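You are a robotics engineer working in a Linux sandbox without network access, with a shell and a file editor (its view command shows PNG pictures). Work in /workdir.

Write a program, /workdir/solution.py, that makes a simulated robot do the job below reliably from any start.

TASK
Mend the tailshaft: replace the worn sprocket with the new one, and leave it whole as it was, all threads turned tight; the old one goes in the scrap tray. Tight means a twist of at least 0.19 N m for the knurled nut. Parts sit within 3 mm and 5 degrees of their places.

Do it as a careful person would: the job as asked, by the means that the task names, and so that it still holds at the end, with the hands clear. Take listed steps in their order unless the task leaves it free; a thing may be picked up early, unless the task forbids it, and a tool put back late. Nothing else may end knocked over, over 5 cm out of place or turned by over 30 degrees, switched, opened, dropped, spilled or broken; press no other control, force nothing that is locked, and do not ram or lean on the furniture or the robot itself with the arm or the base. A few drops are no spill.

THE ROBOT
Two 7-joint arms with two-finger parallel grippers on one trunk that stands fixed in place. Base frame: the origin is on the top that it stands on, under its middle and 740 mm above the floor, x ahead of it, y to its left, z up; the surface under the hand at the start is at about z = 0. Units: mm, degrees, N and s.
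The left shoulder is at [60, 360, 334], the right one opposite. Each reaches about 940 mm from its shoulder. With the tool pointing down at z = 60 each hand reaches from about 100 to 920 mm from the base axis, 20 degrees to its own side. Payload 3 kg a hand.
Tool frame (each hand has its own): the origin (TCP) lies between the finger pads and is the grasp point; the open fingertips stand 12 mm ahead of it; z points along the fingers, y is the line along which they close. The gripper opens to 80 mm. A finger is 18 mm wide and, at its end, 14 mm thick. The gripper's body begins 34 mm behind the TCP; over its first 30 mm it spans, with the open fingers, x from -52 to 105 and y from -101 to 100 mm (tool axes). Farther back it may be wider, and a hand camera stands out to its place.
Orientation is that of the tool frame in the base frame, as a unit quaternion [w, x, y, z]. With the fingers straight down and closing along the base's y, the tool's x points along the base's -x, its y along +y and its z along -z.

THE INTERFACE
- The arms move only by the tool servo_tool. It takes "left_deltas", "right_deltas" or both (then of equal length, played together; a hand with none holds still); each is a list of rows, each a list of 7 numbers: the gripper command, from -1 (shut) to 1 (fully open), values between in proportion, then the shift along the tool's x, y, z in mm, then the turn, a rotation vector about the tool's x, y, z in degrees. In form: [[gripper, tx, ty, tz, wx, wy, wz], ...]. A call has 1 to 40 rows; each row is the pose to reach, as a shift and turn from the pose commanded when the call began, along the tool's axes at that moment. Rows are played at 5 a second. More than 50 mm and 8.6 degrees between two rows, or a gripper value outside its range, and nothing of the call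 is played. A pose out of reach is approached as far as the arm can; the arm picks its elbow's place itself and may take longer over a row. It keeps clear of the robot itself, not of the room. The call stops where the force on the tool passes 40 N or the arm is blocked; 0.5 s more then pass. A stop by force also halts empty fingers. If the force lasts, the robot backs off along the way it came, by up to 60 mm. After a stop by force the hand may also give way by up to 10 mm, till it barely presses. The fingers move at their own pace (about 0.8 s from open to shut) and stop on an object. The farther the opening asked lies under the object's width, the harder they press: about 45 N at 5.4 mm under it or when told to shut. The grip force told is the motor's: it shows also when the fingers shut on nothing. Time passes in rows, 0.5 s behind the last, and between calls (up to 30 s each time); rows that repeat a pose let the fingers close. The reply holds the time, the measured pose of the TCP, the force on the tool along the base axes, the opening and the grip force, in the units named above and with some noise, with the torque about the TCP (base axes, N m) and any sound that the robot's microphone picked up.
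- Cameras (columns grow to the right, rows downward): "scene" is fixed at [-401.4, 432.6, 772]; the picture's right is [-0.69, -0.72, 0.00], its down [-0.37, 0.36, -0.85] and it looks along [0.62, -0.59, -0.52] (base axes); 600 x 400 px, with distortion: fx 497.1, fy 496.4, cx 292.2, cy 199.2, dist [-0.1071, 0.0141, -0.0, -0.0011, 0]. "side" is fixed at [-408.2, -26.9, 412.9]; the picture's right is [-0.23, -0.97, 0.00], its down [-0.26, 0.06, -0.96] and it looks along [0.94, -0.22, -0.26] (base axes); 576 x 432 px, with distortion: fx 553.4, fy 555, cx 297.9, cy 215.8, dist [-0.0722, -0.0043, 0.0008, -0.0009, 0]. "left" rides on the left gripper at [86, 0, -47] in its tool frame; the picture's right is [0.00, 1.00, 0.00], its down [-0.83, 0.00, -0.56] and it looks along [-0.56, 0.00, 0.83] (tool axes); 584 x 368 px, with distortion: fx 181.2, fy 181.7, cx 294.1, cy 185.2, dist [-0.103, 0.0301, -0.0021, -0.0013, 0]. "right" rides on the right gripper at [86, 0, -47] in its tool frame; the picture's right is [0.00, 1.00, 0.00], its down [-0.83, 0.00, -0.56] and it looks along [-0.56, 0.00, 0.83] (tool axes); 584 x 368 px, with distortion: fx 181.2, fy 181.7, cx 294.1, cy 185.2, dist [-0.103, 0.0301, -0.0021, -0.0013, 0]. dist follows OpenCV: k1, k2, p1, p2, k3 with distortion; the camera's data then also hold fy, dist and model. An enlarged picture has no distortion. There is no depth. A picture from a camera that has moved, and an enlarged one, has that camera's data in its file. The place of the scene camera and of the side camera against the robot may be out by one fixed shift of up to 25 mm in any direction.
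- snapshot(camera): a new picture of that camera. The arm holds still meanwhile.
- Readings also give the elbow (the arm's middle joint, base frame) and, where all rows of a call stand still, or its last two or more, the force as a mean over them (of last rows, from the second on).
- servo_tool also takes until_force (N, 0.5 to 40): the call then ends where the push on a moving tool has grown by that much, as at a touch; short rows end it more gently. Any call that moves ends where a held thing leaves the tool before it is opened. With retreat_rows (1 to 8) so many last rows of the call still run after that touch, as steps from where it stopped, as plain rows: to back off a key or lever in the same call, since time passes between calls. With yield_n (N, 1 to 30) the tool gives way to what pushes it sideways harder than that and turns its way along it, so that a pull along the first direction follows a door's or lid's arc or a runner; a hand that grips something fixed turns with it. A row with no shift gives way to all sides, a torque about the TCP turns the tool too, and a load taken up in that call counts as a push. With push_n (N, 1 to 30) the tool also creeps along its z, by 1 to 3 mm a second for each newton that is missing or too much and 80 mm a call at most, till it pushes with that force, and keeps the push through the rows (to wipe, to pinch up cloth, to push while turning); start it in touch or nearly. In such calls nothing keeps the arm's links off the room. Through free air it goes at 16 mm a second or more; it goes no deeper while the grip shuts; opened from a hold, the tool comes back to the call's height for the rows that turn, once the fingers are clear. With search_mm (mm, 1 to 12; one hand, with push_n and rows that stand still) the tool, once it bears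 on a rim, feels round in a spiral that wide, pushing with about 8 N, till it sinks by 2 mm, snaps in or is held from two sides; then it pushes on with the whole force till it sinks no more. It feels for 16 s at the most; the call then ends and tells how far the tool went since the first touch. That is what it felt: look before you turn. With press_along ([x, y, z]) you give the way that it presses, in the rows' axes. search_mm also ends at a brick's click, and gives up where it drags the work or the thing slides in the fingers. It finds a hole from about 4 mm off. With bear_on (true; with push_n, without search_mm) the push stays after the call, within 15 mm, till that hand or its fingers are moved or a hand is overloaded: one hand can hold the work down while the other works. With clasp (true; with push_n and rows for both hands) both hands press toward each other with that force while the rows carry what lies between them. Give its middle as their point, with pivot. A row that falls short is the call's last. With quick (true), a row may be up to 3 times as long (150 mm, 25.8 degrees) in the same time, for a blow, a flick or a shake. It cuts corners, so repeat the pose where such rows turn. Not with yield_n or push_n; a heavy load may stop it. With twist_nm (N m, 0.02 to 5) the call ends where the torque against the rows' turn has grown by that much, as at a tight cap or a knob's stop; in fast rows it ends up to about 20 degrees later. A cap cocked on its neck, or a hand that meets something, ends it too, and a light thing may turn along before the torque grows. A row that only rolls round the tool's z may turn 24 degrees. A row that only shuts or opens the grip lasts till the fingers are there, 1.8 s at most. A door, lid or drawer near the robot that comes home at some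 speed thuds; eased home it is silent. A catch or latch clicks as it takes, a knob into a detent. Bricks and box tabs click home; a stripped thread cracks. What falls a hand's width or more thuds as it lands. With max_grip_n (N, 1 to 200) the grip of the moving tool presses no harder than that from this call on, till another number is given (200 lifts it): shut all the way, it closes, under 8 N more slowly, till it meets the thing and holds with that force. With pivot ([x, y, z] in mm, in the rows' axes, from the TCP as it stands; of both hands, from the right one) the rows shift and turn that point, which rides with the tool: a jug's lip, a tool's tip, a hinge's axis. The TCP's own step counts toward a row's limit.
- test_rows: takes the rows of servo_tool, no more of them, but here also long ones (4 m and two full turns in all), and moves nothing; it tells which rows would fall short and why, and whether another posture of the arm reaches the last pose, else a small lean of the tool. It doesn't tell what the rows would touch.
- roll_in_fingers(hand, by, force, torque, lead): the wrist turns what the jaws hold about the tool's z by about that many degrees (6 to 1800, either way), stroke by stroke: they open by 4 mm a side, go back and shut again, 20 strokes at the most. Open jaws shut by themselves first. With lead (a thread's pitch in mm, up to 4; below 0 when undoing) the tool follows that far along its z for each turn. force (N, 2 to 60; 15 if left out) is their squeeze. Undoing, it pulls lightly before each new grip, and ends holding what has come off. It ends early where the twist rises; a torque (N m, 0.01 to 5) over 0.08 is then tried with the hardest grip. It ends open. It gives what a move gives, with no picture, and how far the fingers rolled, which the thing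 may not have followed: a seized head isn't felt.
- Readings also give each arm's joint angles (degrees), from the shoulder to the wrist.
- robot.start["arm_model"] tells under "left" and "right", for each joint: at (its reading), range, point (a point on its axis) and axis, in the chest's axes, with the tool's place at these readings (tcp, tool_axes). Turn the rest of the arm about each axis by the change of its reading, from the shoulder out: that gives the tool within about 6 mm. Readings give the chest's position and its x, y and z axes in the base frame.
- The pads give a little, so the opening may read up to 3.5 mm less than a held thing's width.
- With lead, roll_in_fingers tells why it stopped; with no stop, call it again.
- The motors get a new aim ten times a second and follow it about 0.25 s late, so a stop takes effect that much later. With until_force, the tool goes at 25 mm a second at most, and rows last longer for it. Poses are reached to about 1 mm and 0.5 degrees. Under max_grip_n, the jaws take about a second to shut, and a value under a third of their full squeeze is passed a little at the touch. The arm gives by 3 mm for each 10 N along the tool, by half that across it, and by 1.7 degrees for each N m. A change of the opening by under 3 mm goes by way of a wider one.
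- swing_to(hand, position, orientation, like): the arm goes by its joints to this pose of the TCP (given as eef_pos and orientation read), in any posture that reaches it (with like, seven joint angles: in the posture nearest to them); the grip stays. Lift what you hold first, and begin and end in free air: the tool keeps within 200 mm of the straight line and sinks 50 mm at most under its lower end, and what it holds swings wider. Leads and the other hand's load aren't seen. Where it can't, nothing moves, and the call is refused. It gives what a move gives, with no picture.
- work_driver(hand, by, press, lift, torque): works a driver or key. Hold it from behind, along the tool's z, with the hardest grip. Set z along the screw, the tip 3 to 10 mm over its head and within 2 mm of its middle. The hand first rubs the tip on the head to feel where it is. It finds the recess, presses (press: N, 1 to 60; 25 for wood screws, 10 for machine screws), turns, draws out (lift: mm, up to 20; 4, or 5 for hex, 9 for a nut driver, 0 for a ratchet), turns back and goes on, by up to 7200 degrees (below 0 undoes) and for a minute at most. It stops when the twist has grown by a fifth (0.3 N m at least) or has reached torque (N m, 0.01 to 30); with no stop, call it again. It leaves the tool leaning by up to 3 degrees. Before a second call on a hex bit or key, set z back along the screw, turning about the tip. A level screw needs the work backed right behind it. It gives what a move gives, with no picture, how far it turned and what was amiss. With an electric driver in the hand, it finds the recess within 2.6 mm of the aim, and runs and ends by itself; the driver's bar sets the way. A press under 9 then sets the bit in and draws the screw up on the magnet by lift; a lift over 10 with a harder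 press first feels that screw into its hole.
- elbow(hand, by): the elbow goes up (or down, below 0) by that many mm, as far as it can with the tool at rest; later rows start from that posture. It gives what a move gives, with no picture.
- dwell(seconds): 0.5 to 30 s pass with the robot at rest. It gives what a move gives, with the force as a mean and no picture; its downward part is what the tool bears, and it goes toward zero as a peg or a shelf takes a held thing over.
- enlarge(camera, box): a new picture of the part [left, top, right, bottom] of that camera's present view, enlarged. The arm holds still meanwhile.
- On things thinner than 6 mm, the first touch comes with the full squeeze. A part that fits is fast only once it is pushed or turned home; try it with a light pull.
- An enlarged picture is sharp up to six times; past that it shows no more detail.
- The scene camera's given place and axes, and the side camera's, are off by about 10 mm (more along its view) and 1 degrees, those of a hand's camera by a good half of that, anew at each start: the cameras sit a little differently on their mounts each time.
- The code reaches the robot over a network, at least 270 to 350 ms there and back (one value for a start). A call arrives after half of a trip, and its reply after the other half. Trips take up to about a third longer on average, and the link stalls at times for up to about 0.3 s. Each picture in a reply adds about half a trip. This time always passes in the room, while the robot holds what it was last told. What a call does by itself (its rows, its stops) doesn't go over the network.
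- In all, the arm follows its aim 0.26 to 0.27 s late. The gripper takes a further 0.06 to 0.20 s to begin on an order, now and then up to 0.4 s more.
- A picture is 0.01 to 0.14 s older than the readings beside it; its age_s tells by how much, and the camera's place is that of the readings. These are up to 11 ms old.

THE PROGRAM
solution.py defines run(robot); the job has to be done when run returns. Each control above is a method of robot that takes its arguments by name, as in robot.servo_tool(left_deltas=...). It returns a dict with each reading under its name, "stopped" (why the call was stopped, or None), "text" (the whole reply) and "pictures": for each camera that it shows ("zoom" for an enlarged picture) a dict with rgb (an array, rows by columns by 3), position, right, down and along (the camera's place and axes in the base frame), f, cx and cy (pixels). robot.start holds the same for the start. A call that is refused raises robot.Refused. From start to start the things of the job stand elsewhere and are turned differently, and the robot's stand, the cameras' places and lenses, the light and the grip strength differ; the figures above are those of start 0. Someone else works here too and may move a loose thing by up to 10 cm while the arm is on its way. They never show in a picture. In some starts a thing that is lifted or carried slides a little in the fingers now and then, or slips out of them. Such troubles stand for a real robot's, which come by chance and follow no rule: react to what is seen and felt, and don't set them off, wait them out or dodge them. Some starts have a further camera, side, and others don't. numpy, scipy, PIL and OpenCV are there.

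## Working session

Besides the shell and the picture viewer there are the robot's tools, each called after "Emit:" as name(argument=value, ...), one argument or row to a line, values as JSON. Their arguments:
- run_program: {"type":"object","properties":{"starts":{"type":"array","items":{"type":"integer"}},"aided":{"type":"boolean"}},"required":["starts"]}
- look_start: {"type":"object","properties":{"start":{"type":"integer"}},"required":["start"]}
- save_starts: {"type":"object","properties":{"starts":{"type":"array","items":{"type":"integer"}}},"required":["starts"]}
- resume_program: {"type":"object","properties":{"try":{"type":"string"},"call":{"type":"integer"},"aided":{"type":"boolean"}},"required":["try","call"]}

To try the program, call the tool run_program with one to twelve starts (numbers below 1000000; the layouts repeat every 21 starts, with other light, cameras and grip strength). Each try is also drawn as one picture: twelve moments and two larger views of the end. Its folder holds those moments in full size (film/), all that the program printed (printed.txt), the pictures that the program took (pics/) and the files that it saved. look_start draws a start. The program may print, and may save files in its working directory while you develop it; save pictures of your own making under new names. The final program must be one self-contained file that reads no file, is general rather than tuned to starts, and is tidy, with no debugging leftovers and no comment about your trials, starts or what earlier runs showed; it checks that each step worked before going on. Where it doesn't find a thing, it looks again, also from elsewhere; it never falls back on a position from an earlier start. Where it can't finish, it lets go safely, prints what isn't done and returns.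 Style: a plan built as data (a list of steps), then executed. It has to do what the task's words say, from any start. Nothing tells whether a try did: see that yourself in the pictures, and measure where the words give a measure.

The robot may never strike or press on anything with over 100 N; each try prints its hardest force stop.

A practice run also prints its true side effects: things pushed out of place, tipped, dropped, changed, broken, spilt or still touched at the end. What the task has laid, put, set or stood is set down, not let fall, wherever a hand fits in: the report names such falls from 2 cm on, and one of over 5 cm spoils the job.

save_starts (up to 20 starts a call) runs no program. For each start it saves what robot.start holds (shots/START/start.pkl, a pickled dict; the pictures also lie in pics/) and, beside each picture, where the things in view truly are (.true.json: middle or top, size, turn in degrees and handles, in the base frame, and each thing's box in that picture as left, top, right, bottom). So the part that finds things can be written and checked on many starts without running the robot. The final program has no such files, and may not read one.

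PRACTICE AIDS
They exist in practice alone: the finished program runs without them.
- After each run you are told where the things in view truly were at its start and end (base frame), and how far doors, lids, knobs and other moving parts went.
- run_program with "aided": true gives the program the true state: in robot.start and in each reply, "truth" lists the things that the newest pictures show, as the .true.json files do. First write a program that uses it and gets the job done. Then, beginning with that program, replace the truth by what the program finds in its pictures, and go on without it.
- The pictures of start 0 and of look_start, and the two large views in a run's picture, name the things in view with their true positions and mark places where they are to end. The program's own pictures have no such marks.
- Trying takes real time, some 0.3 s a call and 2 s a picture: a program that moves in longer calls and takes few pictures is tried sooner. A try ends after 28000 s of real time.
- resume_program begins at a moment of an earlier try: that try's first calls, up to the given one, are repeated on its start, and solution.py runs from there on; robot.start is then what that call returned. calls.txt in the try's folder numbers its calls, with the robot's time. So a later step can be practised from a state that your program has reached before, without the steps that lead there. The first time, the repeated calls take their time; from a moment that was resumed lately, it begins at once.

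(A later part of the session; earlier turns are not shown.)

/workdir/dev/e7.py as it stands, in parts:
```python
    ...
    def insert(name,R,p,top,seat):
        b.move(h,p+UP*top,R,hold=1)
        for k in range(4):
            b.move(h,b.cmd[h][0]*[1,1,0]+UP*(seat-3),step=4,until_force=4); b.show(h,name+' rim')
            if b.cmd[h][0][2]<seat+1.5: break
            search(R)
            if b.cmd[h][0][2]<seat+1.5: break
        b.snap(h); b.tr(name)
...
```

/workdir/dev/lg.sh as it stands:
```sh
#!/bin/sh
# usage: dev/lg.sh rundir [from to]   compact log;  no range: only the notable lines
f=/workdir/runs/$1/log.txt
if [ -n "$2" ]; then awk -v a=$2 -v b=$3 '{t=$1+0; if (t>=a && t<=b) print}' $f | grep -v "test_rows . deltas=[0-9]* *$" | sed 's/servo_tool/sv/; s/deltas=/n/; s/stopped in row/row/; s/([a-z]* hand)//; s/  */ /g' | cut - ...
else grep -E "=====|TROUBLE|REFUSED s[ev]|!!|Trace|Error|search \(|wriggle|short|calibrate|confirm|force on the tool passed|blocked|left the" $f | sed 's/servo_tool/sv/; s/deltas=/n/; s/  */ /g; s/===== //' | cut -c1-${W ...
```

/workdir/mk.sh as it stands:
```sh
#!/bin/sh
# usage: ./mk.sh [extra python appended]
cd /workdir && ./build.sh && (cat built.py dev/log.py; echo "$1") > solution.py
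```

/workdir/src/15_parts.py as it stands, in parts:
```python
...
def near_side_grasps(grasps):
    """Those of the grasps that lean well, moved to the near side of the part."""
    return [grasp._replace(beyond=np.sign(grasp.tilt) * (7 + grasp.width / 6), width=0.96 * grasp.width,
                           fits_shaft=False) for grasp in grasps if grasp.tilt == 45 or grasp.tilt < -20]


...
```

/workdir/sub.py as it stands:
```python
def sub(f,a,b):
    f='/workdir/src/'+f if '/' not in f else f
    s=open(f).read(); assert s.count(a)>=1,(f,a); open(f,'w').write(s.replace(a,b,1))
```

Emit:
run_program(
  starts=[36,41,43,47,49,60],
  aided=true,
)

```text
start 36: the program ran to its end; ended at 935 s after 402 calls; force stops 0; side effects: none; picture: runs/028_start36/film.png
truly, at the start (base frame, mm): guide disc middle [223.0, -202.0, 32.0], turned -45.0 degrees; new sprocket middle [278.0, -129.0, 14.0], turned 129.0 degrees; guide disc middle [223.0, -202.0, 72.0], turned -45.0 degrees; spacer sleeve middle [223.0, -202.0, 86.0], turned -45.0 degrees; shaft bearing middle [223.0, -202.0, 100.0], turned -45.0 degrees; thrust collar middle [223.0, -202.0, 110.0], turned -45.0 degrees; knurled nut middle [223.0, -202.0, 122.0], turned -45.0 degrees; worn sprocket middle [223.0, -202.0, 52.0], turned -45.0 degrees; scrap tray top [393.0, -329.0, 4.0], turned -74.0 degrees; leaflet middle [476.0, -26.0, 133.0], turned -27.0 degrees; scrap tray middle [393.0, -329.0, 15.0], turned -74.0 degrees
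truly, at the end (base frame, mm): guide disc middle [223.0, -202.0, 32.0], turned -45.0 degrees; new sprocket middle [223.0, -202.0, 52.0], turned -45.0 degrees; guide disc middle [222.0, -202.0, 72.0], turned -46.0 degrees; spacer sleeve middle [222.0, -202.0, 86.0], turned 59.0 degrees; shaft bearing middle [223.0, -202.0, 100.0], turned -91.0 degrees; thrust collar middle [222.0, -202.0, 110.0], turned -118.0 degrees; knurled nut middle [223.0, -202.0, 122.0], turned -19.0 degrees; worn sprocket middle [399.0, -329.0, 18.0], turned 154.0 degrees; scrap tray top [393.0, -329.0, 4.0], turned -74.0 degrees
Trying again, as the jaws closed to 0 mm on the worn sprocket.
Trying again, as the jaws closed to 0 mm on the new sprocket.
Trying again, as the jaws closed to 0 mm on the guide disc.
Trying again, as the jaws closed to 0 mm on the spacer sleeve.
Trying again, as there is no room to take the shaft bearing.
Trying again, as there is no room to take the knurled nut.
The tailshaft is mended.

start 41: the program ran to its end; ended at 790 s after 362 calls; force stops 0; side effects: none; picture: runs/028_start41/film.png
truly, at the start (base frame, mm): guide disc middle [223.0, -202.0, 32.0], turned -45.0 degrees; new sprocket middle [178.0, -54.0, 14.0], turned 106.0 degrees; guide disc middle [223.0, -202.0, 72.0], turned -45.0 degrees; spacer sleeve middle [223.0, -202.0, 86.0], turned -45.0 degrees; shaft bearing middle [223.0, -202.0, 100.0], turned -45.0 degrees; thrust collar middle [223.0, -202.0, 110.0], turned -45.0 degrees; knurled nut middle [223.0, -202.0, 122.0], turned -45.0 degrees; worn sprocket middle [223.0, -202.0, 52.0], turned -45.0 degrees; scrap tray top [451.0, -316.0, 4.0], turned -54.0 degrees; leaflet middle [481.0, -2.0, 133.0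], turned -53.0 degrees; scrap tray middle [451.0, -316.0, 15.0], turned -54.0 degrees
truly, at the end (base frame, mm): guide disc middle [223.0, -202.0, 32.0], turned -45.0 degrees; new sprocket middle [222.0, -202.0, 52.0], turned 45.0 degrees; guide disc middle [223.0, -202.0, 72.0], turned -135.0 degrees; spacer sleeve middle [223.0, -202.0, 86.0], turned -89.0 degrees; shaft bearing middle [223.0, -201.0, 100.0], turned -29.0 degrees; thrust collar middle [223.0, -202.0, 110.0], turned -64.0 degrees; knurled nut middle [223.0, -202.0, 122.0], turned 65.0 degrees; worn sprocket middle [449.0, -315.0, 18.0], turned 174.0 degrees; scrap tray top [451.0, -316.0, 4.0], turned -54.0 degrees
Trying again, as the jaws closed to 0 mm on the worn sprocket.
Trying again, as the jaws closed to 0 mm on the new sprocket.
Trying again, as the jaws closed to 0 mm on the thrust collar.
The tailshaft is mended.

start 43: the program ran to its end; ended at 894 s after 377 calls; force stops 0; side effects: none; picture: runs/028_start43/film.png
truly, at the start (base frame, mm): guide disc middle [215.0, 0.0, 32.0], turned -90.0 degrees; new sprocket middle [327.0, 212.0, 14.0], turned -127.0 degrees; guide disc middle [215.0, 0.0, 72.0], turned -90.0 degrees; spacer sleeve middle [215.0, 0.0, 86.0], turned -90.0 degrees; shaft bearing middle [215.0, 0.0, 100.0], turned -90.0 degrees; thrust collar middle [215.0, 0.0, 110.0], turned -90.0 degrees; knurled nut middle [215.0, 0.0, 122.0], turned -90.0 degrees; worn sprocket middle [215.0, 0.0, 52.0], turned -90.0 degrees; scrap tray top [220.0, -212.0, 4.0], turned -101.0 degrees; leaflet middle [555.0, 98.0, 133.0], turned -73.0 degrees
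truly, at the end (base frame, mm): guide disc middle [215.0, 0.0, 32.0], turned -90.0 degrees; new sprocket middle [215.0, 0.0, 52.0], turned 89.0 degrees; guide disc middle [215.0, 0.0, 72.0], turned -91.0 degrees; spacer sleeve middle [215.0, 0.0, 86.0], turned 178.0 degrees; shaft bearing middle [215.0, 0.0, 100.0], turned -80.0 degrees; thrust collar middle [215.0, 0.0, 110.0], turned -69.0 degrees; knurled nut middle [215.0, 0.0, 122.0], turned 104.0 degrees; worn sprocket middle [229.0, -215.0, 18.0], turned -2.0 degrees; scrap tray top [220.0, -212.0, 4.0], turned -101.0 degrees
Trying again, as the jaws closed to 0 mm on the worn sprocket.
Trying again, as the jaws closed to 0 mm on the new sprocket.
Trying again, as the jaws closed to 0 mm on the guide disc.
Trying again, as the jaws closed to 0 mm on the thrust collar.
The tailshaft is mended.

start 47: the program ran to its end; ended at 847 s after 379 calls; force stops 0; side effects: none; picture: runs/028_start47/film.png
truly, at the start (base frame, mm): guide disc middle [215.0, -100.0, 32.0], turned -90.0 degrees; new sprocket middle [200.0, 51.0, 14.0], turned -117.0 degrees; guide disc middle [215.0, -100.0, 72.0], turned -90.0 degrees; spacer sleeve middle [215.0, -100.0, 86.0], turned -90.0 degrees; shaft bearing middle [215.0, -100.0, 100.0], turned -90.0 degrees; thrust collar middle [215.0, -100.0, 110.0], turned -90.0 degrees; knurled nut middle [215.0, -100.0, 122.0], turned -90.0 degrees; worn sprocket middle [215.0, -100.0, 52.0], turned -90.0 degrees; scrap tray top [276.0, -343.0, 4.0], turned -110.0 degrees; leaflet middle [548.0, -15.0, 133.0], turned -92.0 degrees
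truly, at the end (base frame, mm): guide disc middle [215.0, -100.0, 32.0], turned -91.0 degrees; new sprocket middle [215.0, -100.0, 52.0], turned -90.0 degrees; guide disc middle [215.0, -100.0, 72.0], turned 180.0 degrees; spacer sleeve middle [215.0, -100.0, 86.0], turned -19.0 degrees; shaft bearing middle [215.0, -100.0, 100.0], turned -101.0 degrees; thrust collar middle [215.0, -100.0, 110.0], turned -101.0 degrees; knurled nut middle [215.0, -100.0, 122.0], turned 76.0 degrees; worn sprocket middle [275.0, -345.0, 18.0], turned 91.0 degrees; scrap tray top [276.0, -343.0, 4.0], turned -110.0 degrees
Trying again, as the jaws closed to 0 mm on the worn sprocket.
Trying again, as the jaws closed to 0 mm on the new sprocket.
Trying again, as the jaws closed to 0 mm on the guide disc.
Trying again, as the jaws closed to 0 mm on the shaft bearing.
The tailshaft is mended.

start 49: the program ran to its end; ended at 900 s after 394 calls; force stops 0; side effects: none; picture: runs/028_start49/film.png
truly, at the start (base frame, mm): guide disc middle [215.0, 100.0, 32.0], turned -90.0 degrees; new sprocket middle [107.0, 202.0, 14.0], turned -5.0 degrees; guide disc middle [215.0, 100.0, 72.0], turned -90.0 degrees; spacer sleeve middle [215.0, 100.0, 86.0], turned -90.0 degrees; shaft bearing middle [215.0, 100.0, 100.0], turned -90.0 degrees; thrust collar middle [215.0, 100.0, 110.0], turned -90.0 degrees; knurled nut middle [215.0, 100.0, 122.0], turned -90.0 degrees; worn sprocket middle [215.0, 100.0, 52.0], turned -90.0 degrees; scrap tray top [207.0, -126.0, 4.0], turned -57.0 degrees; leaflet middle [605.0, 53.0, 133.0], turned -79.0 degrees
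truly, at the end (base frame, mm): guide disc middle [215.0, 100.0, 32.0], turned -91.0 degrees; new sprocket middle [215.0, 100.0, 52.0], turned -180.0 degrees; guide disc middle [215.0, 100.0, 72.0], turned -90.0 degrees; spacer sleeve middle [215.0, 100.0, 86.0], turned -65.0 degrees; shaft bearing middle [215.0, 100.0, 100.0], turned -143.0 degrees; thrust collar middle [215.0, 100.0, 110.0], turned -151.0 degrees; knurled nut middle [215.0, 100.0, 122.0], turned 26.0 degrees; worn sprocket middle [208.0, -127.0, 18.0], turned -121.0 degrees; scrap tray top [207.0, -126.0, 4.0], turned -57.0 degrees
Trying again, as the spacer sleeve has left the fingers.
Trying again, as the jaws closed to 0 mm on the worn sprocket.
Trying again, as the jaws closed to 0 mm on the thrust collar.
The tailshaft is mended.

start 60: the program ran to its end; ended at 913 s after 406 calls; force stops 0; side effects: none; picture: runs/028_start60/film.png
truly, at the start (base frame, mm): guide disc middle [215.0, 100.0, 32.0], turned -90.0 degrees; new sprocket middle [116.0, 26.0, 14.0], turned -98.0 degrees; guide disc middle [215.0, 100.0, 72.0], turned -90.0 degrees; spacer sleeve middle [215.0, 100.0, 86.0], turned -90.0 degrees; shaft bearing middle [215.0, 100.0, 100.0], turned -90.0 degrees; thrust collar middle [215.0, 100.0, 110.0], turned -90.0 degrees; knurled nut middle [215.0, 100.0, 122.0], turned -90.0 degrees; worn sprocket middle [215.0, 100.0, 52.0], turned -90.0 degrees; scrap tray top [186.0, -164.0, 4.0], turned -78.0 degrees; leaflet middle [585.0, -21.0, 133.0], turned -99.0 degrees
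truly, at the end (base frame, mm): guide disc middle [215.0, 100.0, 32.0], turned -91.0 degrees; new sprocket middle [215.0, 100.0, 52.0], turned -90.0 degrees; guide disc middle [215.0, 100.0, 72.0], turned -90.0 degrees; spacer sleeve middle [215.0, 100.0, 86.0], turned -147.0 degrees; shaft bearing middle [215.0, 100.0, 100.0], turned -91.0 degrees; thrust collar middle [215.0, 100.0, 110.0], turned -23.0 degrees; knurled nut middle [215.0, 100.0, 122.0], turned 43.0 degrees; worn sprocket middle [189.0, -159.0, 18.0], turned 13.0 degrees; scrap tray top [186.0, -164.0, 4.0], turned -78.0 degrees
Trying again, as the jaws closed to 0 mm on the new sprocket.
Trying again, as the jaws closed to 0 mm on the guide disc.
Trying again, as the thrust collar has left the fingers.
The tailshaft is mended.
```

```bash
cd /workdir && for s in 36 41 43 47 49 60; do grep -A1 OFFCENTRE runs/028_start$s/log.txt | grep -v '^--' | paste - - | sed -E 's/.*OFFCENTRE ([a-z ]+) Grasp\(tilt=([-0-9]+).*beyond=(np.float64\()?([-0-9.]{4}).*\] w ([-0-9.]+) F.*/\1 tilt \2 beyond \4 w \5/'; done | sort | awk '{k=$1" "$2" "$4" "$6; a[k]=a[k]" "$8} END{for(k in a) print k, a[k]}' | sort; grep -A12 "OFFCENTRE guide" runs/028_start43/log.txt | cut -c1-200
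```

```text
guide disc -22 -16.  53.6 53.8
guide disc 45 16.3  0.0 0.0 0.1 0.1
knurled nut -22 -12.  34.0 34.2
knurled nut 45 12.8  33.9 34.0 34.3
new sprocket -28 -13.  0.3 40.1
new sprocket 45 13.8  0.0 0.0 0.1 0.1
shaft bearing -22 -12.  32.8 33.0
shaft bearing 45 12.8  0.0 32.5 32.5
spacer sleeve -22 -11.  0.0 25.4 25.8 26.8
spacer sleeve 45 11.6  24.8 25.2
thrust collar -22 -11.  0.0 23.0 23.0 23.0
thrust collar 45 11.3  0.0 0.0
worn sprocket -28 -13.  0.0 0.0 0.2 40.1
worn sprocket 45 13.8  0.0 0.1
 487.7 OFFCENTRE guide disc Grasp(tilt=45, tips=1.6, width=53.76, period=5, fits_shaft=False, landing=None, beyond=np.float64(16.333333333333336))
 491.1   #208 servo_tool r deltas=2 max_grip_n=30.0 [380.2 -259.4 16.3 -174.3 44.7] w 0.0 F [-0.6 0.1 -0.9]  
 491.1 TROUBLE in pick : the jaws closed to 0 mm on the guide disc
 491.1 recover ()
 492.9   #209 servo_tool r deltas=1 [380.2 -259.4 16.3 -174.3 44.7] w 50.1 F [-0.9 0.5 0.8]  
 496.8   #210 servo_tool r deltas=8 until_force=20 [379.7 -259.1 90.1 -174.3 44.7] w 50.1 F [-0.2 -0.4 0.7]  
 496.8 ===== put the guide disc on
 496.8 search ('guide disc',)
 496.8   #211 snapshot r  pic 30  
 496.8     sightings scrap tray 1 views ['[225.5 -215.0 0.0 80.1] 0.82', '[145.2 -205.2 0.0 82.5] 0.36', '[261.5 -129.5 0.0 32.8] 0.30'] true [220.0, -212.0, 15.0] yaw -101.0 tilt 0
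 496.8     sightings guide disc 1 views ['[339.6 -262.7 0.0 0.0] 0.87', '[447.8 -340.2 0.0 0.0] 0.62', '[424.8 -319.3 0.0 0.0] 0.62'] true [339.0, -264.0, 6.0] yaw -116.0 tilt 0
 496.8   #212 enlarge r  pic 31  cpu 0.5
 496.8     match guide disc from [339.6 -262.7 0.0 0.0] -> [339.0 -264.7 0.0 -26.5] q 0.79 true [339.0, -264.0, 6.0] yaw -116.0 tilt 0
```

```bash
cd /workdir && python3 - <<'E'
import sys
sys.path.insert(0,'/workdir')
from sub import sub
sub('15_parts.py','''    return [grasp._replace(beyond=np.sign(grasp.tilt) * (7 + grasp.width / 6), width=0.96 * grasp.width,
                           fits_shaft=False) for grasp in grasps if grasp.tilt == 45 or grasp.tilt < -20]
''','''    return [grasp._replace(beyond=grasp.width / (6 if grasp.tilt > 0 else -4), fits_shaft=False)
            for grasp in grasps if grasp.tilt == 45 or grasp.tilt < -20]
''')
E
./mk.sh "JPG=1;FORCE_OFF=1"
```

```text
1812 built.py
```

Emit:
run_program(
  starts=[44,45,50,51,54,56],
  aided=true,
)

```text
start 44: the program ran to its end; ended at 863 s after 393 calls; force stops 0; side effects: none; picture: runs/029_start44/film.png
truly, at the start (base frame, mm): guide disc middle [152.0, -131.0, 32.0], turned -45.0 degrees; new sprocket middle [41.0, -189.0, 14.0], turned 33.0 degrees; guide disc middle [152.0, -131.0, 72.0], turned -45.0 degrees; spacer sleeve middle [152.0, -131.0, 86.0], turned -45.0 degrees; shaft bearing middle [152.0, -131.0, 100.0], turned -45.0 degrees; thrust collar middle [152.0, -131.0, 110.0], turned -45.0 degrees; knurled nut middle [152.0, -131.0, 122.0], turned -45.0 degrees; worn sprocket middle [152.0, -131.0, 52.0], turned -45.0 degrees; scrap tray top [260.0, -276.0, 4.0], turned -61.0 degrees; leaflet middle [446.0, -17.0, 133.0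], turned -25.0 degrees; scrap tray middle [260.0, -276.0, 15.0], turned -61.0 degrees
truly, at the end (base frame, mm): guide disc middle [152.0, -131.0, 32.0], turned -45.0 degrees; new sprocket middle [152.0, -131.0, 52.0], turned -46.0 degrees; guide disc middle [152.0, -131.0, 72.0], turned 46.0 degrees; spacer sleeve middle [152.0, -131.0, 86.0], turned -63.0 degrees; shaft bearing middle [152.0, -131.0, 100.0], turned -1.0 degrees; thrust collar middle [152.0, -131.0, 110.0], turned -7.0 degrees; knurled nut middle [291.0, -59.0, 12.0], turned -95.0 degrees; worn sprocket middle [260.0, -275.0, 18.0], turned 146.0 degrees; scrap tray top [260.0, -276.0, 4.0], turned -62.0 degrees
Trying again, as the knurled nut has left the fingers.
Trying again, as the jaws closed to 0 mm on the worn sprocket.
Trying again, as there is no room to take the new sprocket.
Trying again, as there is no room to take the knurled nut.
Trying again, as there is no room to take the knurled nut.
Trying again, as there is no room to take the knurled nut.
Trying again, as there is no room to take the knurled nut.
Trying again, as there is no room to take the knurled nut.
Trying again, as there is no room to take the knurled nut.
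Stopped, as there is no room to take the knurled nut. Not done: put the knurled nut on; tighten the knurled nut; see that the worn sprocket still lies in the scrap tray.

start 45: the program ran to its end; ended at 901 s after 393 calls; force stops 0; side effects: none; picture: runs/029_start45/film.png
truly, at the start (base frame, mm): guide disc middle [223.0, -202.0, 32.0], turned -45.0 degrees; new sprocket middle [143.0, -3.0, 14.0], turned 134.0 degrees; guide disc middle [223.0, -202.0, 72.0], turned -45.0 degrees; spacer sleeve middle [223.0, -202.0, 86.0], turned -45.0 degrees; shaft bearing middle [223.0, -202.0, 100.0], turned -45.0 degrees; thrust collar middle [223.0, -202.0, 110.0], turned -45.0 degrees; knurled nut middle [223.0, -202.0, 122.0], turned -45.0 degrees; worn sprocket middle [223.0, -202.0, 52.0], turned -45.0 degrees; scrap tray top [371.0, -396.0, 4.0], turned -70.0 degrees; leaflet middle [504.0, -107.0, 133.0], turned -41.0 degrees; scrap tray middle [371.0, -396.0, 15.0], turned -70.0 degrees
truly, at the end (base frame, mm): guide disc middle [223.0, -202.0, 32.0], turned -44.0 degrees; new sprocket middle [223.0, -202.0, 52.0], turned -136.0 degrees; guide disc middle [222.0, -202.0, 72.0], turned -44.0 degrees; spacer sleeve middle [223.0, -201.0, 86.0], turned 124.0 degrees; shaft bearing middle [223.0, -201.0, 100.0], turned -25.0 degrees; thrust collar middle [223.0, -201.0, 110.0], turned -48.0 degrees; knurled nut middle [223.0, -202.0, 122.0], turned 101.0 degrees; worn sprocket middle [376.0, -388.0, 18.0], turned 11.0 degrees; scrap tray top [371.0, -396.0, 4.0], turned -70.0 degrees
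The tailshaft is mended.

start 50: the program ran to its end; ended at 840 s after 369 calls; force stops 0; side effects: none; picture: runs/029_start50/film.png
truly, at the start (base frame, mm): guide disc middle [215.0, 0.0, 32.0], turned -90.0 degrees; new sprocket middle [100.0, -24.0, 14.0], turned 89.0 degrees; guide disc middle [215.0, 0.0, 72.0], turned -90.0 degrees; spacer sleeve middle [215.0, 0.0, 86.0], turned -90.0 degrees; shaft bearing middle [215.0, 0.0, 100.0], turned -90.0 degrees; thrust collar middle [215.0, 0.0, 110.0], turned -90.0 degrees; knurled nut middle [215.0, 0.0, 122.0], turned -90.0 degrees; worn sprocket middle [215.0, 0.0, 52.0], turned -90.0 degrees; scrap tray top [269.0, -249.0, 4.0], turned -105.0 degrees; leaflet middle [546.0, -100.0, 133.0], turned -97.0 degrees
truly, at the end (base frame, mm): guide disc middle [215.0, 0.0, 32.0], turned -90.0 degrees; new sprocket middle [215.0, 0.0, 52.0], turned 178.0 degrees; guide disc middle [215.0, 0.0, 72.0], turned 90.0 degrees; spacer sleeve middle [215.0, 0.0, 86.0], turned -98.0 degrees; shaft bearing middle [215.0, 0.0, 100.0], turned -153.0 degrees; thrust collar middle [215.0, 1.0, 110.0], turned -82.0 degrees; knurled nut middle [215.0, 0.0, 122.0], turned 67.0 degrees; worn sprocket middle [273.0, -227.0, 18.0], turned -53.0 degrees; scrap tray top [269.0, -249.0, 4.0], turned -105.0 degrees
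Trying again, as there is no room to take the new sprocket.
The tailshaft is mended.

start 51: the program ran to its end; ended at 994 s after 437 calls; force stops 0; side effects: none; picture: runs/029_start51/film.png
truly, at the start (base frame, mm): guide disc middle [131.0, 11.0, 32.0], turned 45.0 degrees; new sprocket middle [36.0, -161.0, 14.0], turned -75.0 degrees; guide disc middle [131.0, 11.0, 72.0], turned 45.0 degrees; spacer sleeve middle [131.0, 11.0, 86.0], turned 45.0 degrees; shaft bearing middle [131.0, 11.0, 100.0], turned 45.0 degrees; thrust collar middle [131.0, 11.0, 110.0], turned 45.0 degrees; knurled nut middle [131.0, 11.0, 122.0], turned 45.0 degrees; worn sprocket middle [131.0, 11.0, 52.0], turned 45.0 degrees; scrap tray top [303.0, 79.0, 4.0], turned 81.0 degrees
truly, at the end (base frame, mm): guide disc middle [131.0, 11.0, 32.0], turned 44.0 degrees; new sprocket middle [131.0, 11.0, 52.0], turned -45.0 degrees; guide disc middle [131.0, 11.0, 72.0], turned 45.0 degrees; spacer sleeve middle [130.0, 11.0, 86.0], turned 62.0 degrees; shaft bearing middle [130.0, 11.0, 100.0], turned -2.0 degrees; thrust collar middle [131.0, 11.0, 110.0], turned -18.0 degrees; knurled nut middle [131.0, 11.0, 122.0], turned -169.0 degrees; worn sprocket middle [303.0, 79.0, 18.0], turned 61.0 degrees; scrap tray top [303.0, 79.0, 4.0], turned 81.0 degrees
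Trying again, as the worn sprocket has left the fingers.
Trying again, as the worn sprocket has left the fingers.
Trying again, as the new sprocket has left the fingers.
The tailshaft is mended.

start 54: the program ran to its end; ended at 899 s after 393 calls; force stops 0; side effects: none; picture: runs/029_start54/film.png
truly, at the start (base frame, mm): guide disc middle [165.0, -50.0, 32.0], turned -90.0 degrees; new sprocket middle [194.0, 171.0, 14.0], turned -16.0 degrees; guide disc middle [165.0, -50.0, 72.0], turned -90.0 degrees; spacer sleeve middle [165.0, -50.0, 86.0], turned -90.0 degrees; shaft bearing middle [165.0, -50.0, 100.0], turned -90.0 degrees; thrust collar middle [165.0, -50.0, 110.0], turned -90.0 degrees; knurled nut middle [165.0, -50.0, 122.0], turned -90.0 degrees; worn sprocket middle [165.0, -50.0, 52.0], turned -90.0 degrees; scrap tray top [272.0, -204.0, 4.0], turned -101.0 degrees; leaflet middle [549.0, -33.0, 133.0], turned -96.0 degrees
truly, at the end (base frame, mm): guide disc middle [165.0, -50.0, 32.0], turned -91.0 degrees; new sprocket middle [165.0, -50.0, 52.0], turned 0.0 degrees; guide disc middle [165.0, -50.0, 72.0], turned -91.0 degrees; spacer sleeve middle [165.0, -50.0, 86.0], turned -105.0 degrees; shaft bearing middle [165.0, -50.0, 100.0], turned -165.0 degrees; thrust collar middle [164.0, -50.0, 110.0], turned -162.0 degrees; knurled nut middle [165.0, -50.0, 122.0], turned -82.0 degrees; worn sprocket middle [276.0, -183.0, 18.0], turned -139.0 degrees; scrap tray top [272.0, -204.0, 4.0], turned -101.0 degrees
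Trying again, as the jaws closed to 0 mm on the new sprocket.
The tailshaft is mended.

start 56: the program ran to its end; ended at 933 s after 403 calls; force stops 0; side effects: none; picture: runs/029_start56/film.png
truly, at the start (base frame, mm): guide disc middle [223.0, 202.0, 32.0], turned -135.0 degrees; new sprocket middle [196.0, 430.0, 14.0], turned -36.0 degrees; guide disc middle [223.0, 202.0, 72.0], turned -135.0 degrees; spacer sleeve middle [223.0, 202.0, 86.0], turned -135.0 degrees; shaft bearing middle [223.0, 202.0, 100.0], turned -135.0 degrees; thrust collar middle [223.0, 202.0, 110.0], turned -135.0 degrees; knurled nut middle [223.0, 202.0, 122.0], turned -135.0 degrees; worn sprocket middle [223.0, 202.0, 52.0], turned -135.0 degrees; scrap tray top [64.0, 164.0, 4.0], turned -141.0 degrees
truly, at the end (base frame, mm): guide disc middle [223.0, 202.0, 32.0], turned -135.0 degrees; new sprocket middle [223.0, 202.0, 52.0], turned 45.0 degrees; guide disc middle [223.0, 201.0, 72.0], turned 135.0 degrees; spacer sleeve middle [223.0, 202.0, 86.0], turned -134.0 degrees; shaft bearing middle [223.0, 202.0, 100.0], turned -135.0 degrees; thrust collar middle [223.0, 201.0, 110.0], turned -158.0 degrees; knurled nut middle [223.0, 202.0, 122.0], turned -135.0 degrees; worn sprocket middle [68.0, 160.0, 18.0], turned -165.0 degrees; scrap tray top [64.0, 164.0, 4.0], turned -141.0 degrees
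Trying again, as the thrust collar has left the fingers.
Trying again, as the jaws closed to 0 mm on the worn sprocket.
Trying again, as the new sprocket has left the fingers.
The tailshaft is mended.
```

```bash
cd /workdir && cp runs/029_start44/log.pkl data/r29_44.pkl; cat > dev/off.sh <<'E'
for f in runs/$1_start*/log.txt; do grep -A1 OFFCENTRE $f | grep -v '^--' | paste - - | sed -E 's/.*OFFCENTRE ([a-z ]+) Grasp\(tilt=([-0-9]+).*beyond=(np.float64\()?([-0-9.]{3,4}).*\] w ([-0-9.]+) F.*/\1 tilt \2 beyond \4 w \5/'; done | sort | awk '{k=$1" "$2" "$4" "$6; a[k]=a[k]" "$8} END{for(k in a) print k, a[k]}' | sort
E
sh dev/off.sh 029; dev/lg.sh 029_start44 | tail -40; grep -n "knurled nut" runs/029_start44/log.txt | grep -E "match|pick" | sed -n '8,60p' | cut -c1-200
```

```text
guide disc -22 -14.  53.8 53.9 54.1 54.2 54.6
guide disc 45 9.33  53.6
knurled nut -22 -8.8  34.6 35.1 35.2 35.5
knurled nut 45 5.86  34.6
new sprocket -28 -10.  0.2 40.1 40.4
new sprocket 45 6.89  40.0
shaft bearing -22 -8.7  33.7 33.7 33.8 33.8 34.2
shaft bearing 45 5.83  32.9
spacer sleeve -22 -7.0  25.7
spacer sleeve 45 4.66  25.3 25.8 26.7 27.0 27.0
thrust collar -22 -6.5  22.9
thrust collar 45 4.33  22.9 22.9 23.0 24.5 24.6
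worn sprocket -28 -10.  40.4
worn sprocket 45 6.89  0.1 0.1 40.2 40.3 40.4
0:fth 5:msh 
 5.3 calibrate ('left', 'knurled nut')
42:tknnut 
 150.5 #60 sv l n12 [322.1 -188.6 86.4 88.7 0.5] w 0.1 F [1.1 0.1 -0.1] !! heard: thud STOP stopped in row 11 (left hand): the held thing left the tool; the commanded pos
 150.5 TROUBLE in approach : the knurled nut has left the fingers
 150.5 TROUBLE in set_down : the knurled nut has left the fingers
153:tknnut 
 153.2 search ('knurled nut',)
159:tthcol 190:tshbea 215:tspsle 250:tgudis 286:lwospr 
 328.4 TROUBLE in pick : the jaws closed to 0 mm on the worn sprocket
332:lwospr 
 332.9 search ('worn sprocket',)
 363.9 confirm ('worn sprocket',)
363:pnespr 
 363.9 search ('new sprocket',)
374:pnespr 
 374.9 search ('new sprocket',)
487:pgudis 
 491.9 search ('guide disc',)
567:pspsle 624:pshbea 689:pthcol 
 689.1 calibrate ('right', 'thrust collar')
802:pknnut 806:pknnut 
 806.5 search ('knurled nut',)
834:pknnut 
 834.4 search ('knurled nut',)
840:pknnut 
 840.0 search ('knurled nut',)
845:pknnut 
 845.5 search ('knurled nut',)
850:pknnut 
 850.8 search ('knurled nut',)
856:pknnut 
 856.1 search ('knurled nut',)

106: 153.2     match knurled nut from [88.0 -262.5 0.0 0.0] -> [78.3 -270.0 0.0 0.0] q 0.25 true [292.0, -61.0, 12.0] yaw -91.0 tilt 30
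107: 153.2     match knurled nut from [88.0 -262.5 0.0 -146.9] -> [74.9 -256.0 0.0 -75.8] q 0.20 true [292.0, -61.0, 12.0] yaw -91.0 tilt 30
108: 153.2     match knurled nut from [88.0 -262.5 0.0 33.1] -> [74.1 -259.1 0.0 94.1] q 0.17 true [292.0, -61.0, 12.0] yaw -91.0 tilt 30
115: 159.5     match knurled nut from [84.1 -145.1 0.0 0.0] -> [87.4 -146.3 0.0 0.0] q 0.43 true [292.0, -61.0, 12.0] yaw -91.0 tilt 30
116: 159.5     match knurled nut from [84.1 -145.1 0.0 0.0] -> [86.5 -143.6 0.0 0.0] q 0.30 true [292.0, -61.0, 12.0] yaw -91.0 tilt 30
117: 159.5     match knurled nut from [84.1 -145.1 0.0 -167.9] -> [96.3 -141.6 0.0 -149.9] q 0.29 true [292.0, -61.0, 12.0] yaw -91.0 tilt 30
118: 159.5     match knurled nut from [84.1 -145.1 0.0 12.1] -> [92.1 -137.7 0.0 38.9] q 0.25 true [292.0, -61.0, 12.0] yaw -91.0 tilt 30
577: 806.5     match knurled nut from [394.6 -735.8 0.0 0.0] -> [381.5 -745.7 0.0 0.0] q 0.14 true [291.0, -59.0, 12.0] yaw -95.0 tilt 30
578: 806.5     match knurled nut from [394.6 -735.8 0.0 0.0] -> [382.2 -751.0 0.0 0.0] q 0.08 true [291.0, -59.0, 12.0] yaw -95.0 tilt 30
579: 806.5     match knurled nut from [394.6 -735.8 0.0 -64.1] -> [395.6 -725.0 0.0 2.7] q 0.08 true [291.0, -59.0, 12.0] yaw -95.0 tilt 30
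580: 806.5     match knurled nut from [394.6 -735.8 0.0 115.9] -> [389.0 -722.1 0.0 189.8] q 0.11 true [291.0, -59.0, 12.0] yaw -95.0 tilt 30
587: 811.4     match knurled nut from [288.8 -69.5 0.0 0.0] -> [290.7 -63.3 -0.0 0.0] q 0.32 true [291.0, -59.0, 12.0] yaw -95.0 tilt 30
588: 811.4     match knurled nut from [288.8 -69.5 0.0 0.0] -> [288.7 -64.3 0.0 0.0] q 0.26 true [291.0, -59.0, 12.0] yaw -95.0 tilt 30
589: 811.4     match knurled nut from [288.8 -69.5 0.0 21.7] -> [279.9 -76.0 0.0 96.6] q 0.26 true [291.0, -59.0, 12.0] yaw -95.0 tilt 30
590: 811.4     match knurled nut from [288.8 -69.5 0.0 -158.3] -> [285.1 -75.1 0.0 -91.8] q 0.22 true [291.0, -59.0, 12.0] yaw -95.0 tilt 30
597: 817.9     match knurled nut from [255.0 -387.8 0.0 0.0] -> [268.6 -373.4 0.0 0.0] q 0.07 true [291.0, -59.0, 12.0] yaw -95.0 tilt 30
598: 817.9     match knurled nut from [255.0 -387.8 0.0 0.0] -> [269.0 -373.2 0.0 0.0] q 0.07 true [291.0, -59.0, 12.0] yaw -95.0 tilt 30
599: 817.9     match knurled nut from [255.0 -387.8 0.0 -65.3] -> [238.6 -376.1 0.0 -139.3] q 0.23 true [291.0, -59.0, 12.0] yaw -95.0 tilt 30
600: 817.9     match knurled nut from [255.0 -387.8 0.0 114.7] -> [238.4 -379.6 0.0 41.8] q 0.14 true [291.0, -59.0, 12.0] yaw -95.0 tilt 30
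612: 828.6     match knurled nut from [126.0 -215.4 0.0 0.0] -> [127.9 -207.2 0.0 0.0] q 0.44 true [291.0, -59.0, 12.0] yaw -95.0 tilt 30
613: 828.6     match knurled nut from [126.0 -215.4 0.0 0.0] -> [128.2 -204.3 -0.0 0.0] q 0.39 true [291.0, -59.0, 12.0] yaw -95.0 tilt 30
614: 828.6     match knurled nut from [126.0 -215.4 0.0 -107.2] -> [127.3 -210.5 0.0 -102.9] q 0.39 true [291.0, -59.0, 12.0] yaw -95.0 tilt 30
615: 828.6     match knurled nut from [126.0 -215.4 0.0 72.8] -> [125.6 -209.1 0.0 63.6] q 0.36 true [291.0, -59.0, 12.0] yaw -95.0 tilt 30
624: 834.4     match knurled nut from [125.8 -215.4 0.0 0.0] -> [128.0 -207.2 0.0 0.0] q 0.42 true [291.0, -59.0, 12.0] yaw -95.0 tilt 30
625: 834.4     match knurled nut from [125.8 -215.4 0.0 0.0] -> [128.1 -204.3 0.0 0.0] q 0.39 true [291.0, -59.0, 12.0] yaw -95.0 tilt 30
626: 834.4     match knurled nut from [125.8 -215.4 0.0 -107.2] -> [127.2 -209.7 0.0 -99.6] q 0.39 true [291.0, -59.0, 12.0] yaw -95.0 tilt 30
627: 834.4     match knurled nut from [125.8 -215.4 0.0 72.8] -> [125.7 -208.8 0.0 64.1] q 0.36 true [291.0, -59.0, 12.0] yaw -95.0 tilt 30
636: 840.0     match knurled nut from [126.8 -215.0 0.0 0.0] -> [127.8 -207.0 0.0 0.0] q 0.46 true [291.0, -59.0, 12.0] yaw -95.0 tilt 30
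637: 840.0     match knurled nut from [126.8 -215.0 0.0 0.0] -> [128.0 -204.4 0.0 0.0] q 0.39 true [291.0, -59.0, 12.0] yaw -95.0 tilt 30
638: 840.0     match knurled nut from [126.8 -215.0 0.0 -107.1] -> [127.2 -209.6 0.0 -101.5] q 0.37 true [291.0, -59.0, 12.0] yaw -95.0 tilt 30
639: 840.0     match knurled nut from [126.8 -215.0 0.0 72.9] -> [125.6 -208.9 0.0 64.7] q 0.33 true [291.0, -59.0, 12.0] yaw -95.0 tilt 30
648: 845.5     match knurled nut from [126.8 -215.0 0.0 0.0] -> [127.8 -207.3 0.0 0.0] q 0.46 true [291.0, -59.0, 12.0] yaw -95.0 tilt 30
649: 845.5     match knurled nut from [126.8 -215.0 0.0 0.0] -> [128.0 -204.4 0.0 0.0] q 0.40 true [291.0, -59.0, 12.0] yaw -95.0 tilt 30
650: 845.5     match knurled nut from [126.8 -215.0 0.0 -107.1] -> [127.2 -209.5 0.0 -101.3] q 0.36 true [291.0, -59.0, 12.0] yaw -95.0 tilt 30
651: 845.5     match knurled nut from [126.8 -215.0 0.0 72.9] -> [125.5 -208.9 0.0 64.2] q 0.33 true [291.0, -59.0, 12.0] yaw -95.0 tilt 30
660: 850.8     match knurled nut from [126.8 -215.0 0.0 0.0] -> [127.8 -207.3 0.0 0.0] q 0.47 true [291.0, -59.0, 12.0] yaw -95.0 tilt 30
661: 850.8     match knurled nut from [126.8 -215.0 0.0 0.0] -> [128.0 -204.4 0.0 0.0] q 0.40 true [291.0, -59.0, 12.0] yaw -95.0 tilt 30
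662: 850.8     match knurled nut from [126.8 -215.0 0.0 -107.1] -> [126.9 -209.4 0.0 -101.9] q 0.37 true [291.0, -59.0, 12.0] yaw -95.0 tilt 30
663: 850.8     match knurled nut from [126.8 -215.0 0.0 72.9] -> [125.5 -208.9 0.0 64.2] q 0.33 true [291.0, -59.0, 12.0] yaw -95.0 tilt 30
672: 856.1     match knurled nut from [126.8 -215.0 0.0 0.0] -> [127.8 -207.3 0.0 0.0] q 0.46 true [291.0, -59.0, 12.0] yaw -95.0 tilt 30
673: 856.1     match knurled nut from [126.8 -215.0 0.0 0.0] -> [128.0 -204.4 0.0 0.0] q 0.40 true [291.0, -59.0, 12.0] yaw -95.0 tilt 30
674: 856.1     match knurled nut from [126.8 -215.0 0.0 -107.1] -> [126.9 -209.5 0.0 -102.4] q 0.37 true [291.0, -59.0, 12.0] yaw -95.0 tilt 30
675: 856.1     match knurled nut from [126.8 -215.0 0.0 72.9] -> [125.5 -208.9 0.0 64.2] q 0.33 true [291.0, -59.0, 12.0] yaw -95.0 tilt 30
```

View /workdir/runs/029_start44/film.png

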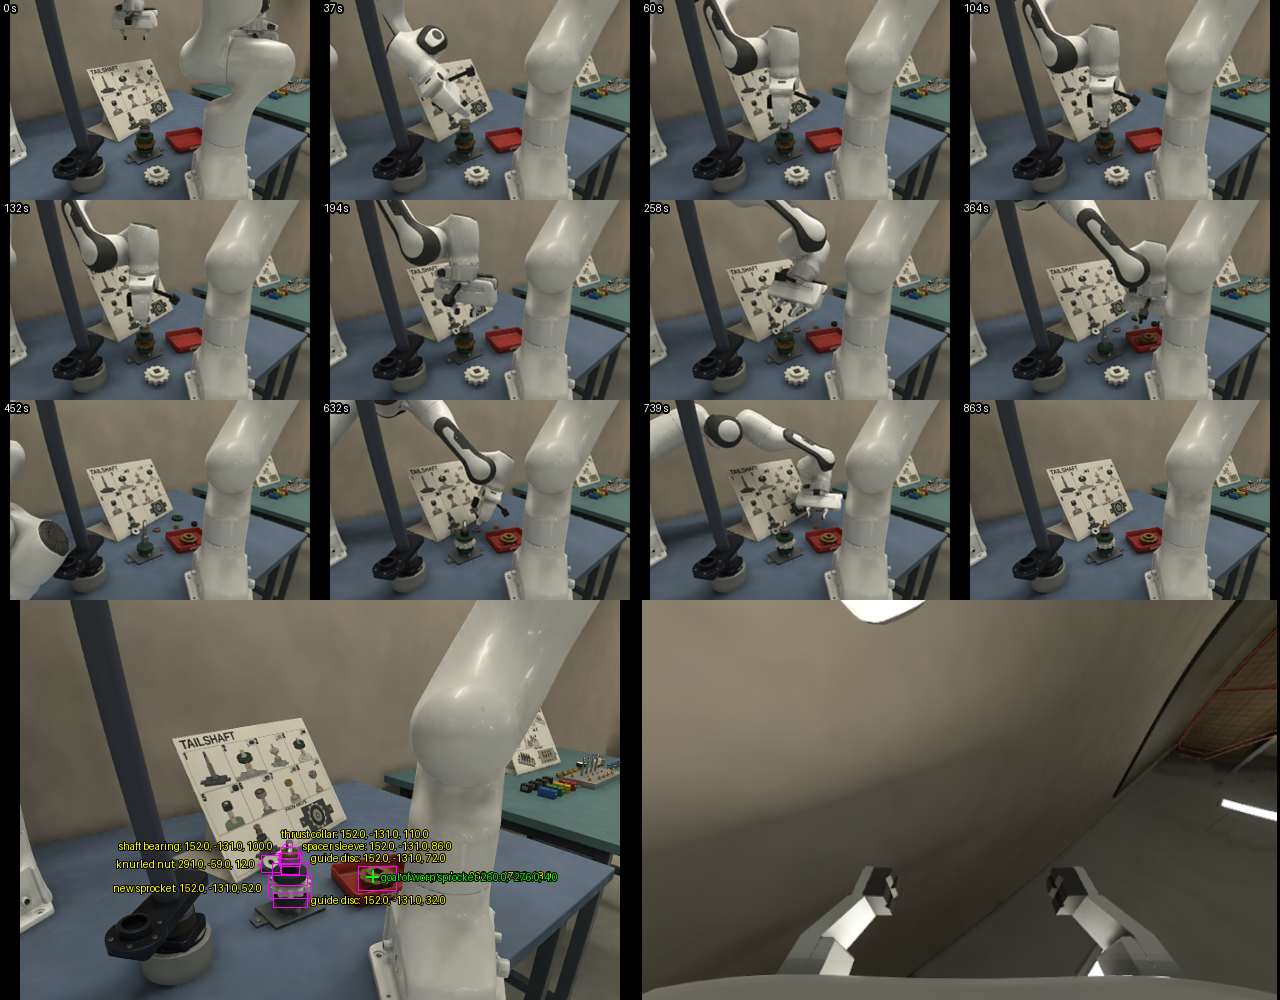

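```bash
cd /workdir && grep -nE "pic [0-9]+" runs/029_start44/log.txt | awk '$2>150 && $2<162 || $2>800 && $2<836' | cut -c1-80; cat dev/pv.py; sed -n '96,122p;570,622p' runs/029_start44/log.txt | grep -E "sightings kn|search|approach|swing" | cut -c1-220
```

```text
101: 153.2   #63 snapshot l  pic 10  
104: 153.2   #64 enlarge l  pic 11  
111: 159.5   #66 snapshot l  pic 12  
114: 159.5   #67 enlarge l  pic 13  
573: 806.5   #362 snapshot l  pic 46  
576: 806.5   #363 enlarge l  pic 47  
583: 811.4   #365 snapshot l  pic 48  
586: 811.4   #366 enlarge l  pic 49  
593: 817.9   #368 snapshot l  pic 50  
596: 817.9   #369 enlarge l  pic 51  
603: 825.1   #371 snapshot l  pic 52  
608: 828.6   #373 snapshot l  pic 53  
611: 828.6   #374 enlarge l  pic 54  
620: 834.4   #376 snapshot l  pic 55  
623: 834.4   #377 enlarge l  pic 56  cpu 0.5
# usage: python3 dev/pv.py log.pkl cols width i j k ...   -> viz/a.png with the matched outlines
import sys,pickle
exec(open('/workdir/built.py').read())
np.set_printoptions(precision=1,suppress=True,linewidth=160)
def load(f):
    L=pickle.load(open(f,'rb'))
    for e in L['pics']:
        if e['pic']['rgb'].ndim<3: e['pic']['rgb']=cv2.imdecode(e['pic']['rgb'],1)
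    return L
def view_of(e):
    v=View(e['pic'],np.zeros(6),e.get('screens',MAST_BALLS))
    if 'campos' in e: v.position,v.axes=e['campos'],e['camaxes']
    return v
def tile(e,i,w,marks=True,gamma=0.7):
    im=(255*(e['pic']['rgb'][...,::-1]/255.)**gamma).astype('u1').copy(); v=view_of(e)
    if e['matches'] and marks:
        n,p0,p,q,a=max(e['matches'],key=lambda m:m[3]); P=placed(outline_of(n)[:,:3],p)
        for u,s in zip(v.pixels(P),v.sees(P)): cv2.circle(im,tuple(np.clip(u,-9,9999).round().astype(int).tolist()),2,(0,255,0) if s else (0,0,255),-1)
        cv2.putText(im,f'{n} {q:.2f}',(60,25),0,.8,(0,255,255),2)
    cv2.putText(im,str(i),(5,25),0,.8,(0,255,255),2)
    return cv2.resize(im,(w,int(w*368/584)),interpolation=cv2.INTER_AREA)
def montage(T,cols,out='/workdir/viz/a.png'):
    T=T+[0*T[0]]*(-len(T)%cols); cv2.imwrite(out,np.vstack([np.hstack(T[i:i+cols]) for i in range(0,len(T),cols)]))
if __name__=='__main__' and len(sys.argv)>4:
    L=load(sys.argv[1]); montage([tile(L['pics'][int(i)],i,int(sys.argv[3])) for i in sys.argv[4:]],int(sys.argv[2]))
 153.2 search ('knurled nut',)
 153.2     sightings knurled nut 1 views ['[88.0 -262.5 0.0 0.0] 0.72', '[299.8 -70.3 0.0 0.0] 0.71', '[491.1 -427.8 0.0 0.0] 0.71'] true [292.0, -61.0, 12.0] yaw -91.0 tilt 30
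 153.2 approach left [322.1 -128.6 230.0 150.0 30.0] rise 0 cost 6
 159.5   #65 swing_to l  [322.0 -128.9 230.3 150.2 29.9] w 50.5 F [-0.3 -0.8 -0.1] q [57, 23, 0, 100, 13, 84, 23]  cpu 2.7
 159.5     sightings knurled nut 1 views ['[389.9 -422.2 0.0 0.0] 0.71', '[375.0 -364.7 0.0 0.0] 0.71', '[343.2 -293.4 0.0 0.0] 0.71'] true [292.0, -61.0, 12.0] yaw -91.0 tilt 30
 159.5 approach left [151.6 -131.8 119.6 150.2 0.0] rise 40 cost 10
 167.5   #68 swing_to l  [151.8 -131.8 159.8 150.0 -0.1] w 50.5 F [-0.2 0.3 -0.7] q [17, 17, 61, 136, -26, 38, 68]  cpu 3.7
 806.5 search ('knurled nut',)
 806.5     sightings knurled nut 1 views ['[389.3 -705.0 0.0 0.0] 0.81', '[276.5 -418.0 0.0 0.0] 0.81', '[380.0 -674.5 0.0 0.0] 0.77'] true [291.0, -59.0, 12.0] yaw -95.0 tilt 30
 806.5 approach left [147.4 -146.3 230.0 180.0 30.0] rise 0 cost 6
 811.4   #364 swing_to l  [148.0 -146.3 229.8 -179.9 29.9] w 58.7 F [-0.7 -0.3 -0.3] q [-2, 28, 77, 127, 2, 54, 74]  cpu 2.0
 811.4     sightings knurled nut 1 views ['[278.0 -317.5 0.0 0.0] 0.77', '[288.8 -69.5 0.0 0.0] 0.76', '[312.8 -340.8 0.0 0.0] 0.71'] true [291.0, -59.0, 12.0] yaw -95.0 tilt 30
 811.4 approach left [147.4 -146.3 300.0 120.0 30.0] rise 0 cost 8
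 817.9   #367 swing_to l  [147.2 -146.1 299.8 119.7 30.1] w 58.7 F [0.5 -0.1 -0.1] q [54, 15, 24, 103, 4, 92, 19]  cpu 2.5
 817.9     sightings knurled nut 1 views ['[528.8 -233.7 0.0 0.0] 0.71', '[377.3 -262.3 0.0 0.0] 0.71', '[255.0 -387.8 0.0 0.0] 0.62'] true [291.0, -59.0, 12.0] yaw -95.0 tilt 30
 817.9 approach left [147.4 -146.3 300.0 240.0 30.0] rise 0 cost 13
 825.1   #370 swing_to l  [147.5 -146.0 299.8 -119.8 30.0] w 58.7 F [0.4 -0.3 -0.1] q [29, -16, 47, 141, 54, 39, 97]  cpu 2.9
 825.1     sightings knurled nut 1 views ['[-346.2 255.1 0.0 0.0] 0.77', '[53.5 147.0 0.0 0.0] 0.77', '[385.7 -122.8 0.0 0.0] 0.77'] true [291.0, -59.0, 12.0] yaw -95.0 tilt 30
 825.1 approach left [290.0 190.0 440.0 200.0 34.0] rise 0 cost 9
 828.6   #372 swing_to l  [289.7 190.5 440.4 -159.6 34.1] w 58.7 F [-0.6 -0.2 -0.1] q [24, -34, -4, 136, 21, 104, 42]  cpu 0.5
 828.6     sightings knurled nut 1 views ['[735.5 -75.0 0.0 0.0] 0.83', '[126.0 -215.4 0.0 0.0] 0.72', '[385.6 410.6 0.0 0.0] 0.71'] true [291.0, -59.0, 12.0] yaw -95.0 tilt 30
 834.4 search ('knurled nut',)
 834.4     sightings knurled nut 1 views ['[125.8 -215.4 0.0 0.0] 0.72', '[564.4 -620.8 0.0 0.0] 0.68', '[-330.0 295.0 0.0 0.0] 0.64'] true [291.0, -59.0, 12.0] yaw -95.0 tilt 30
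```

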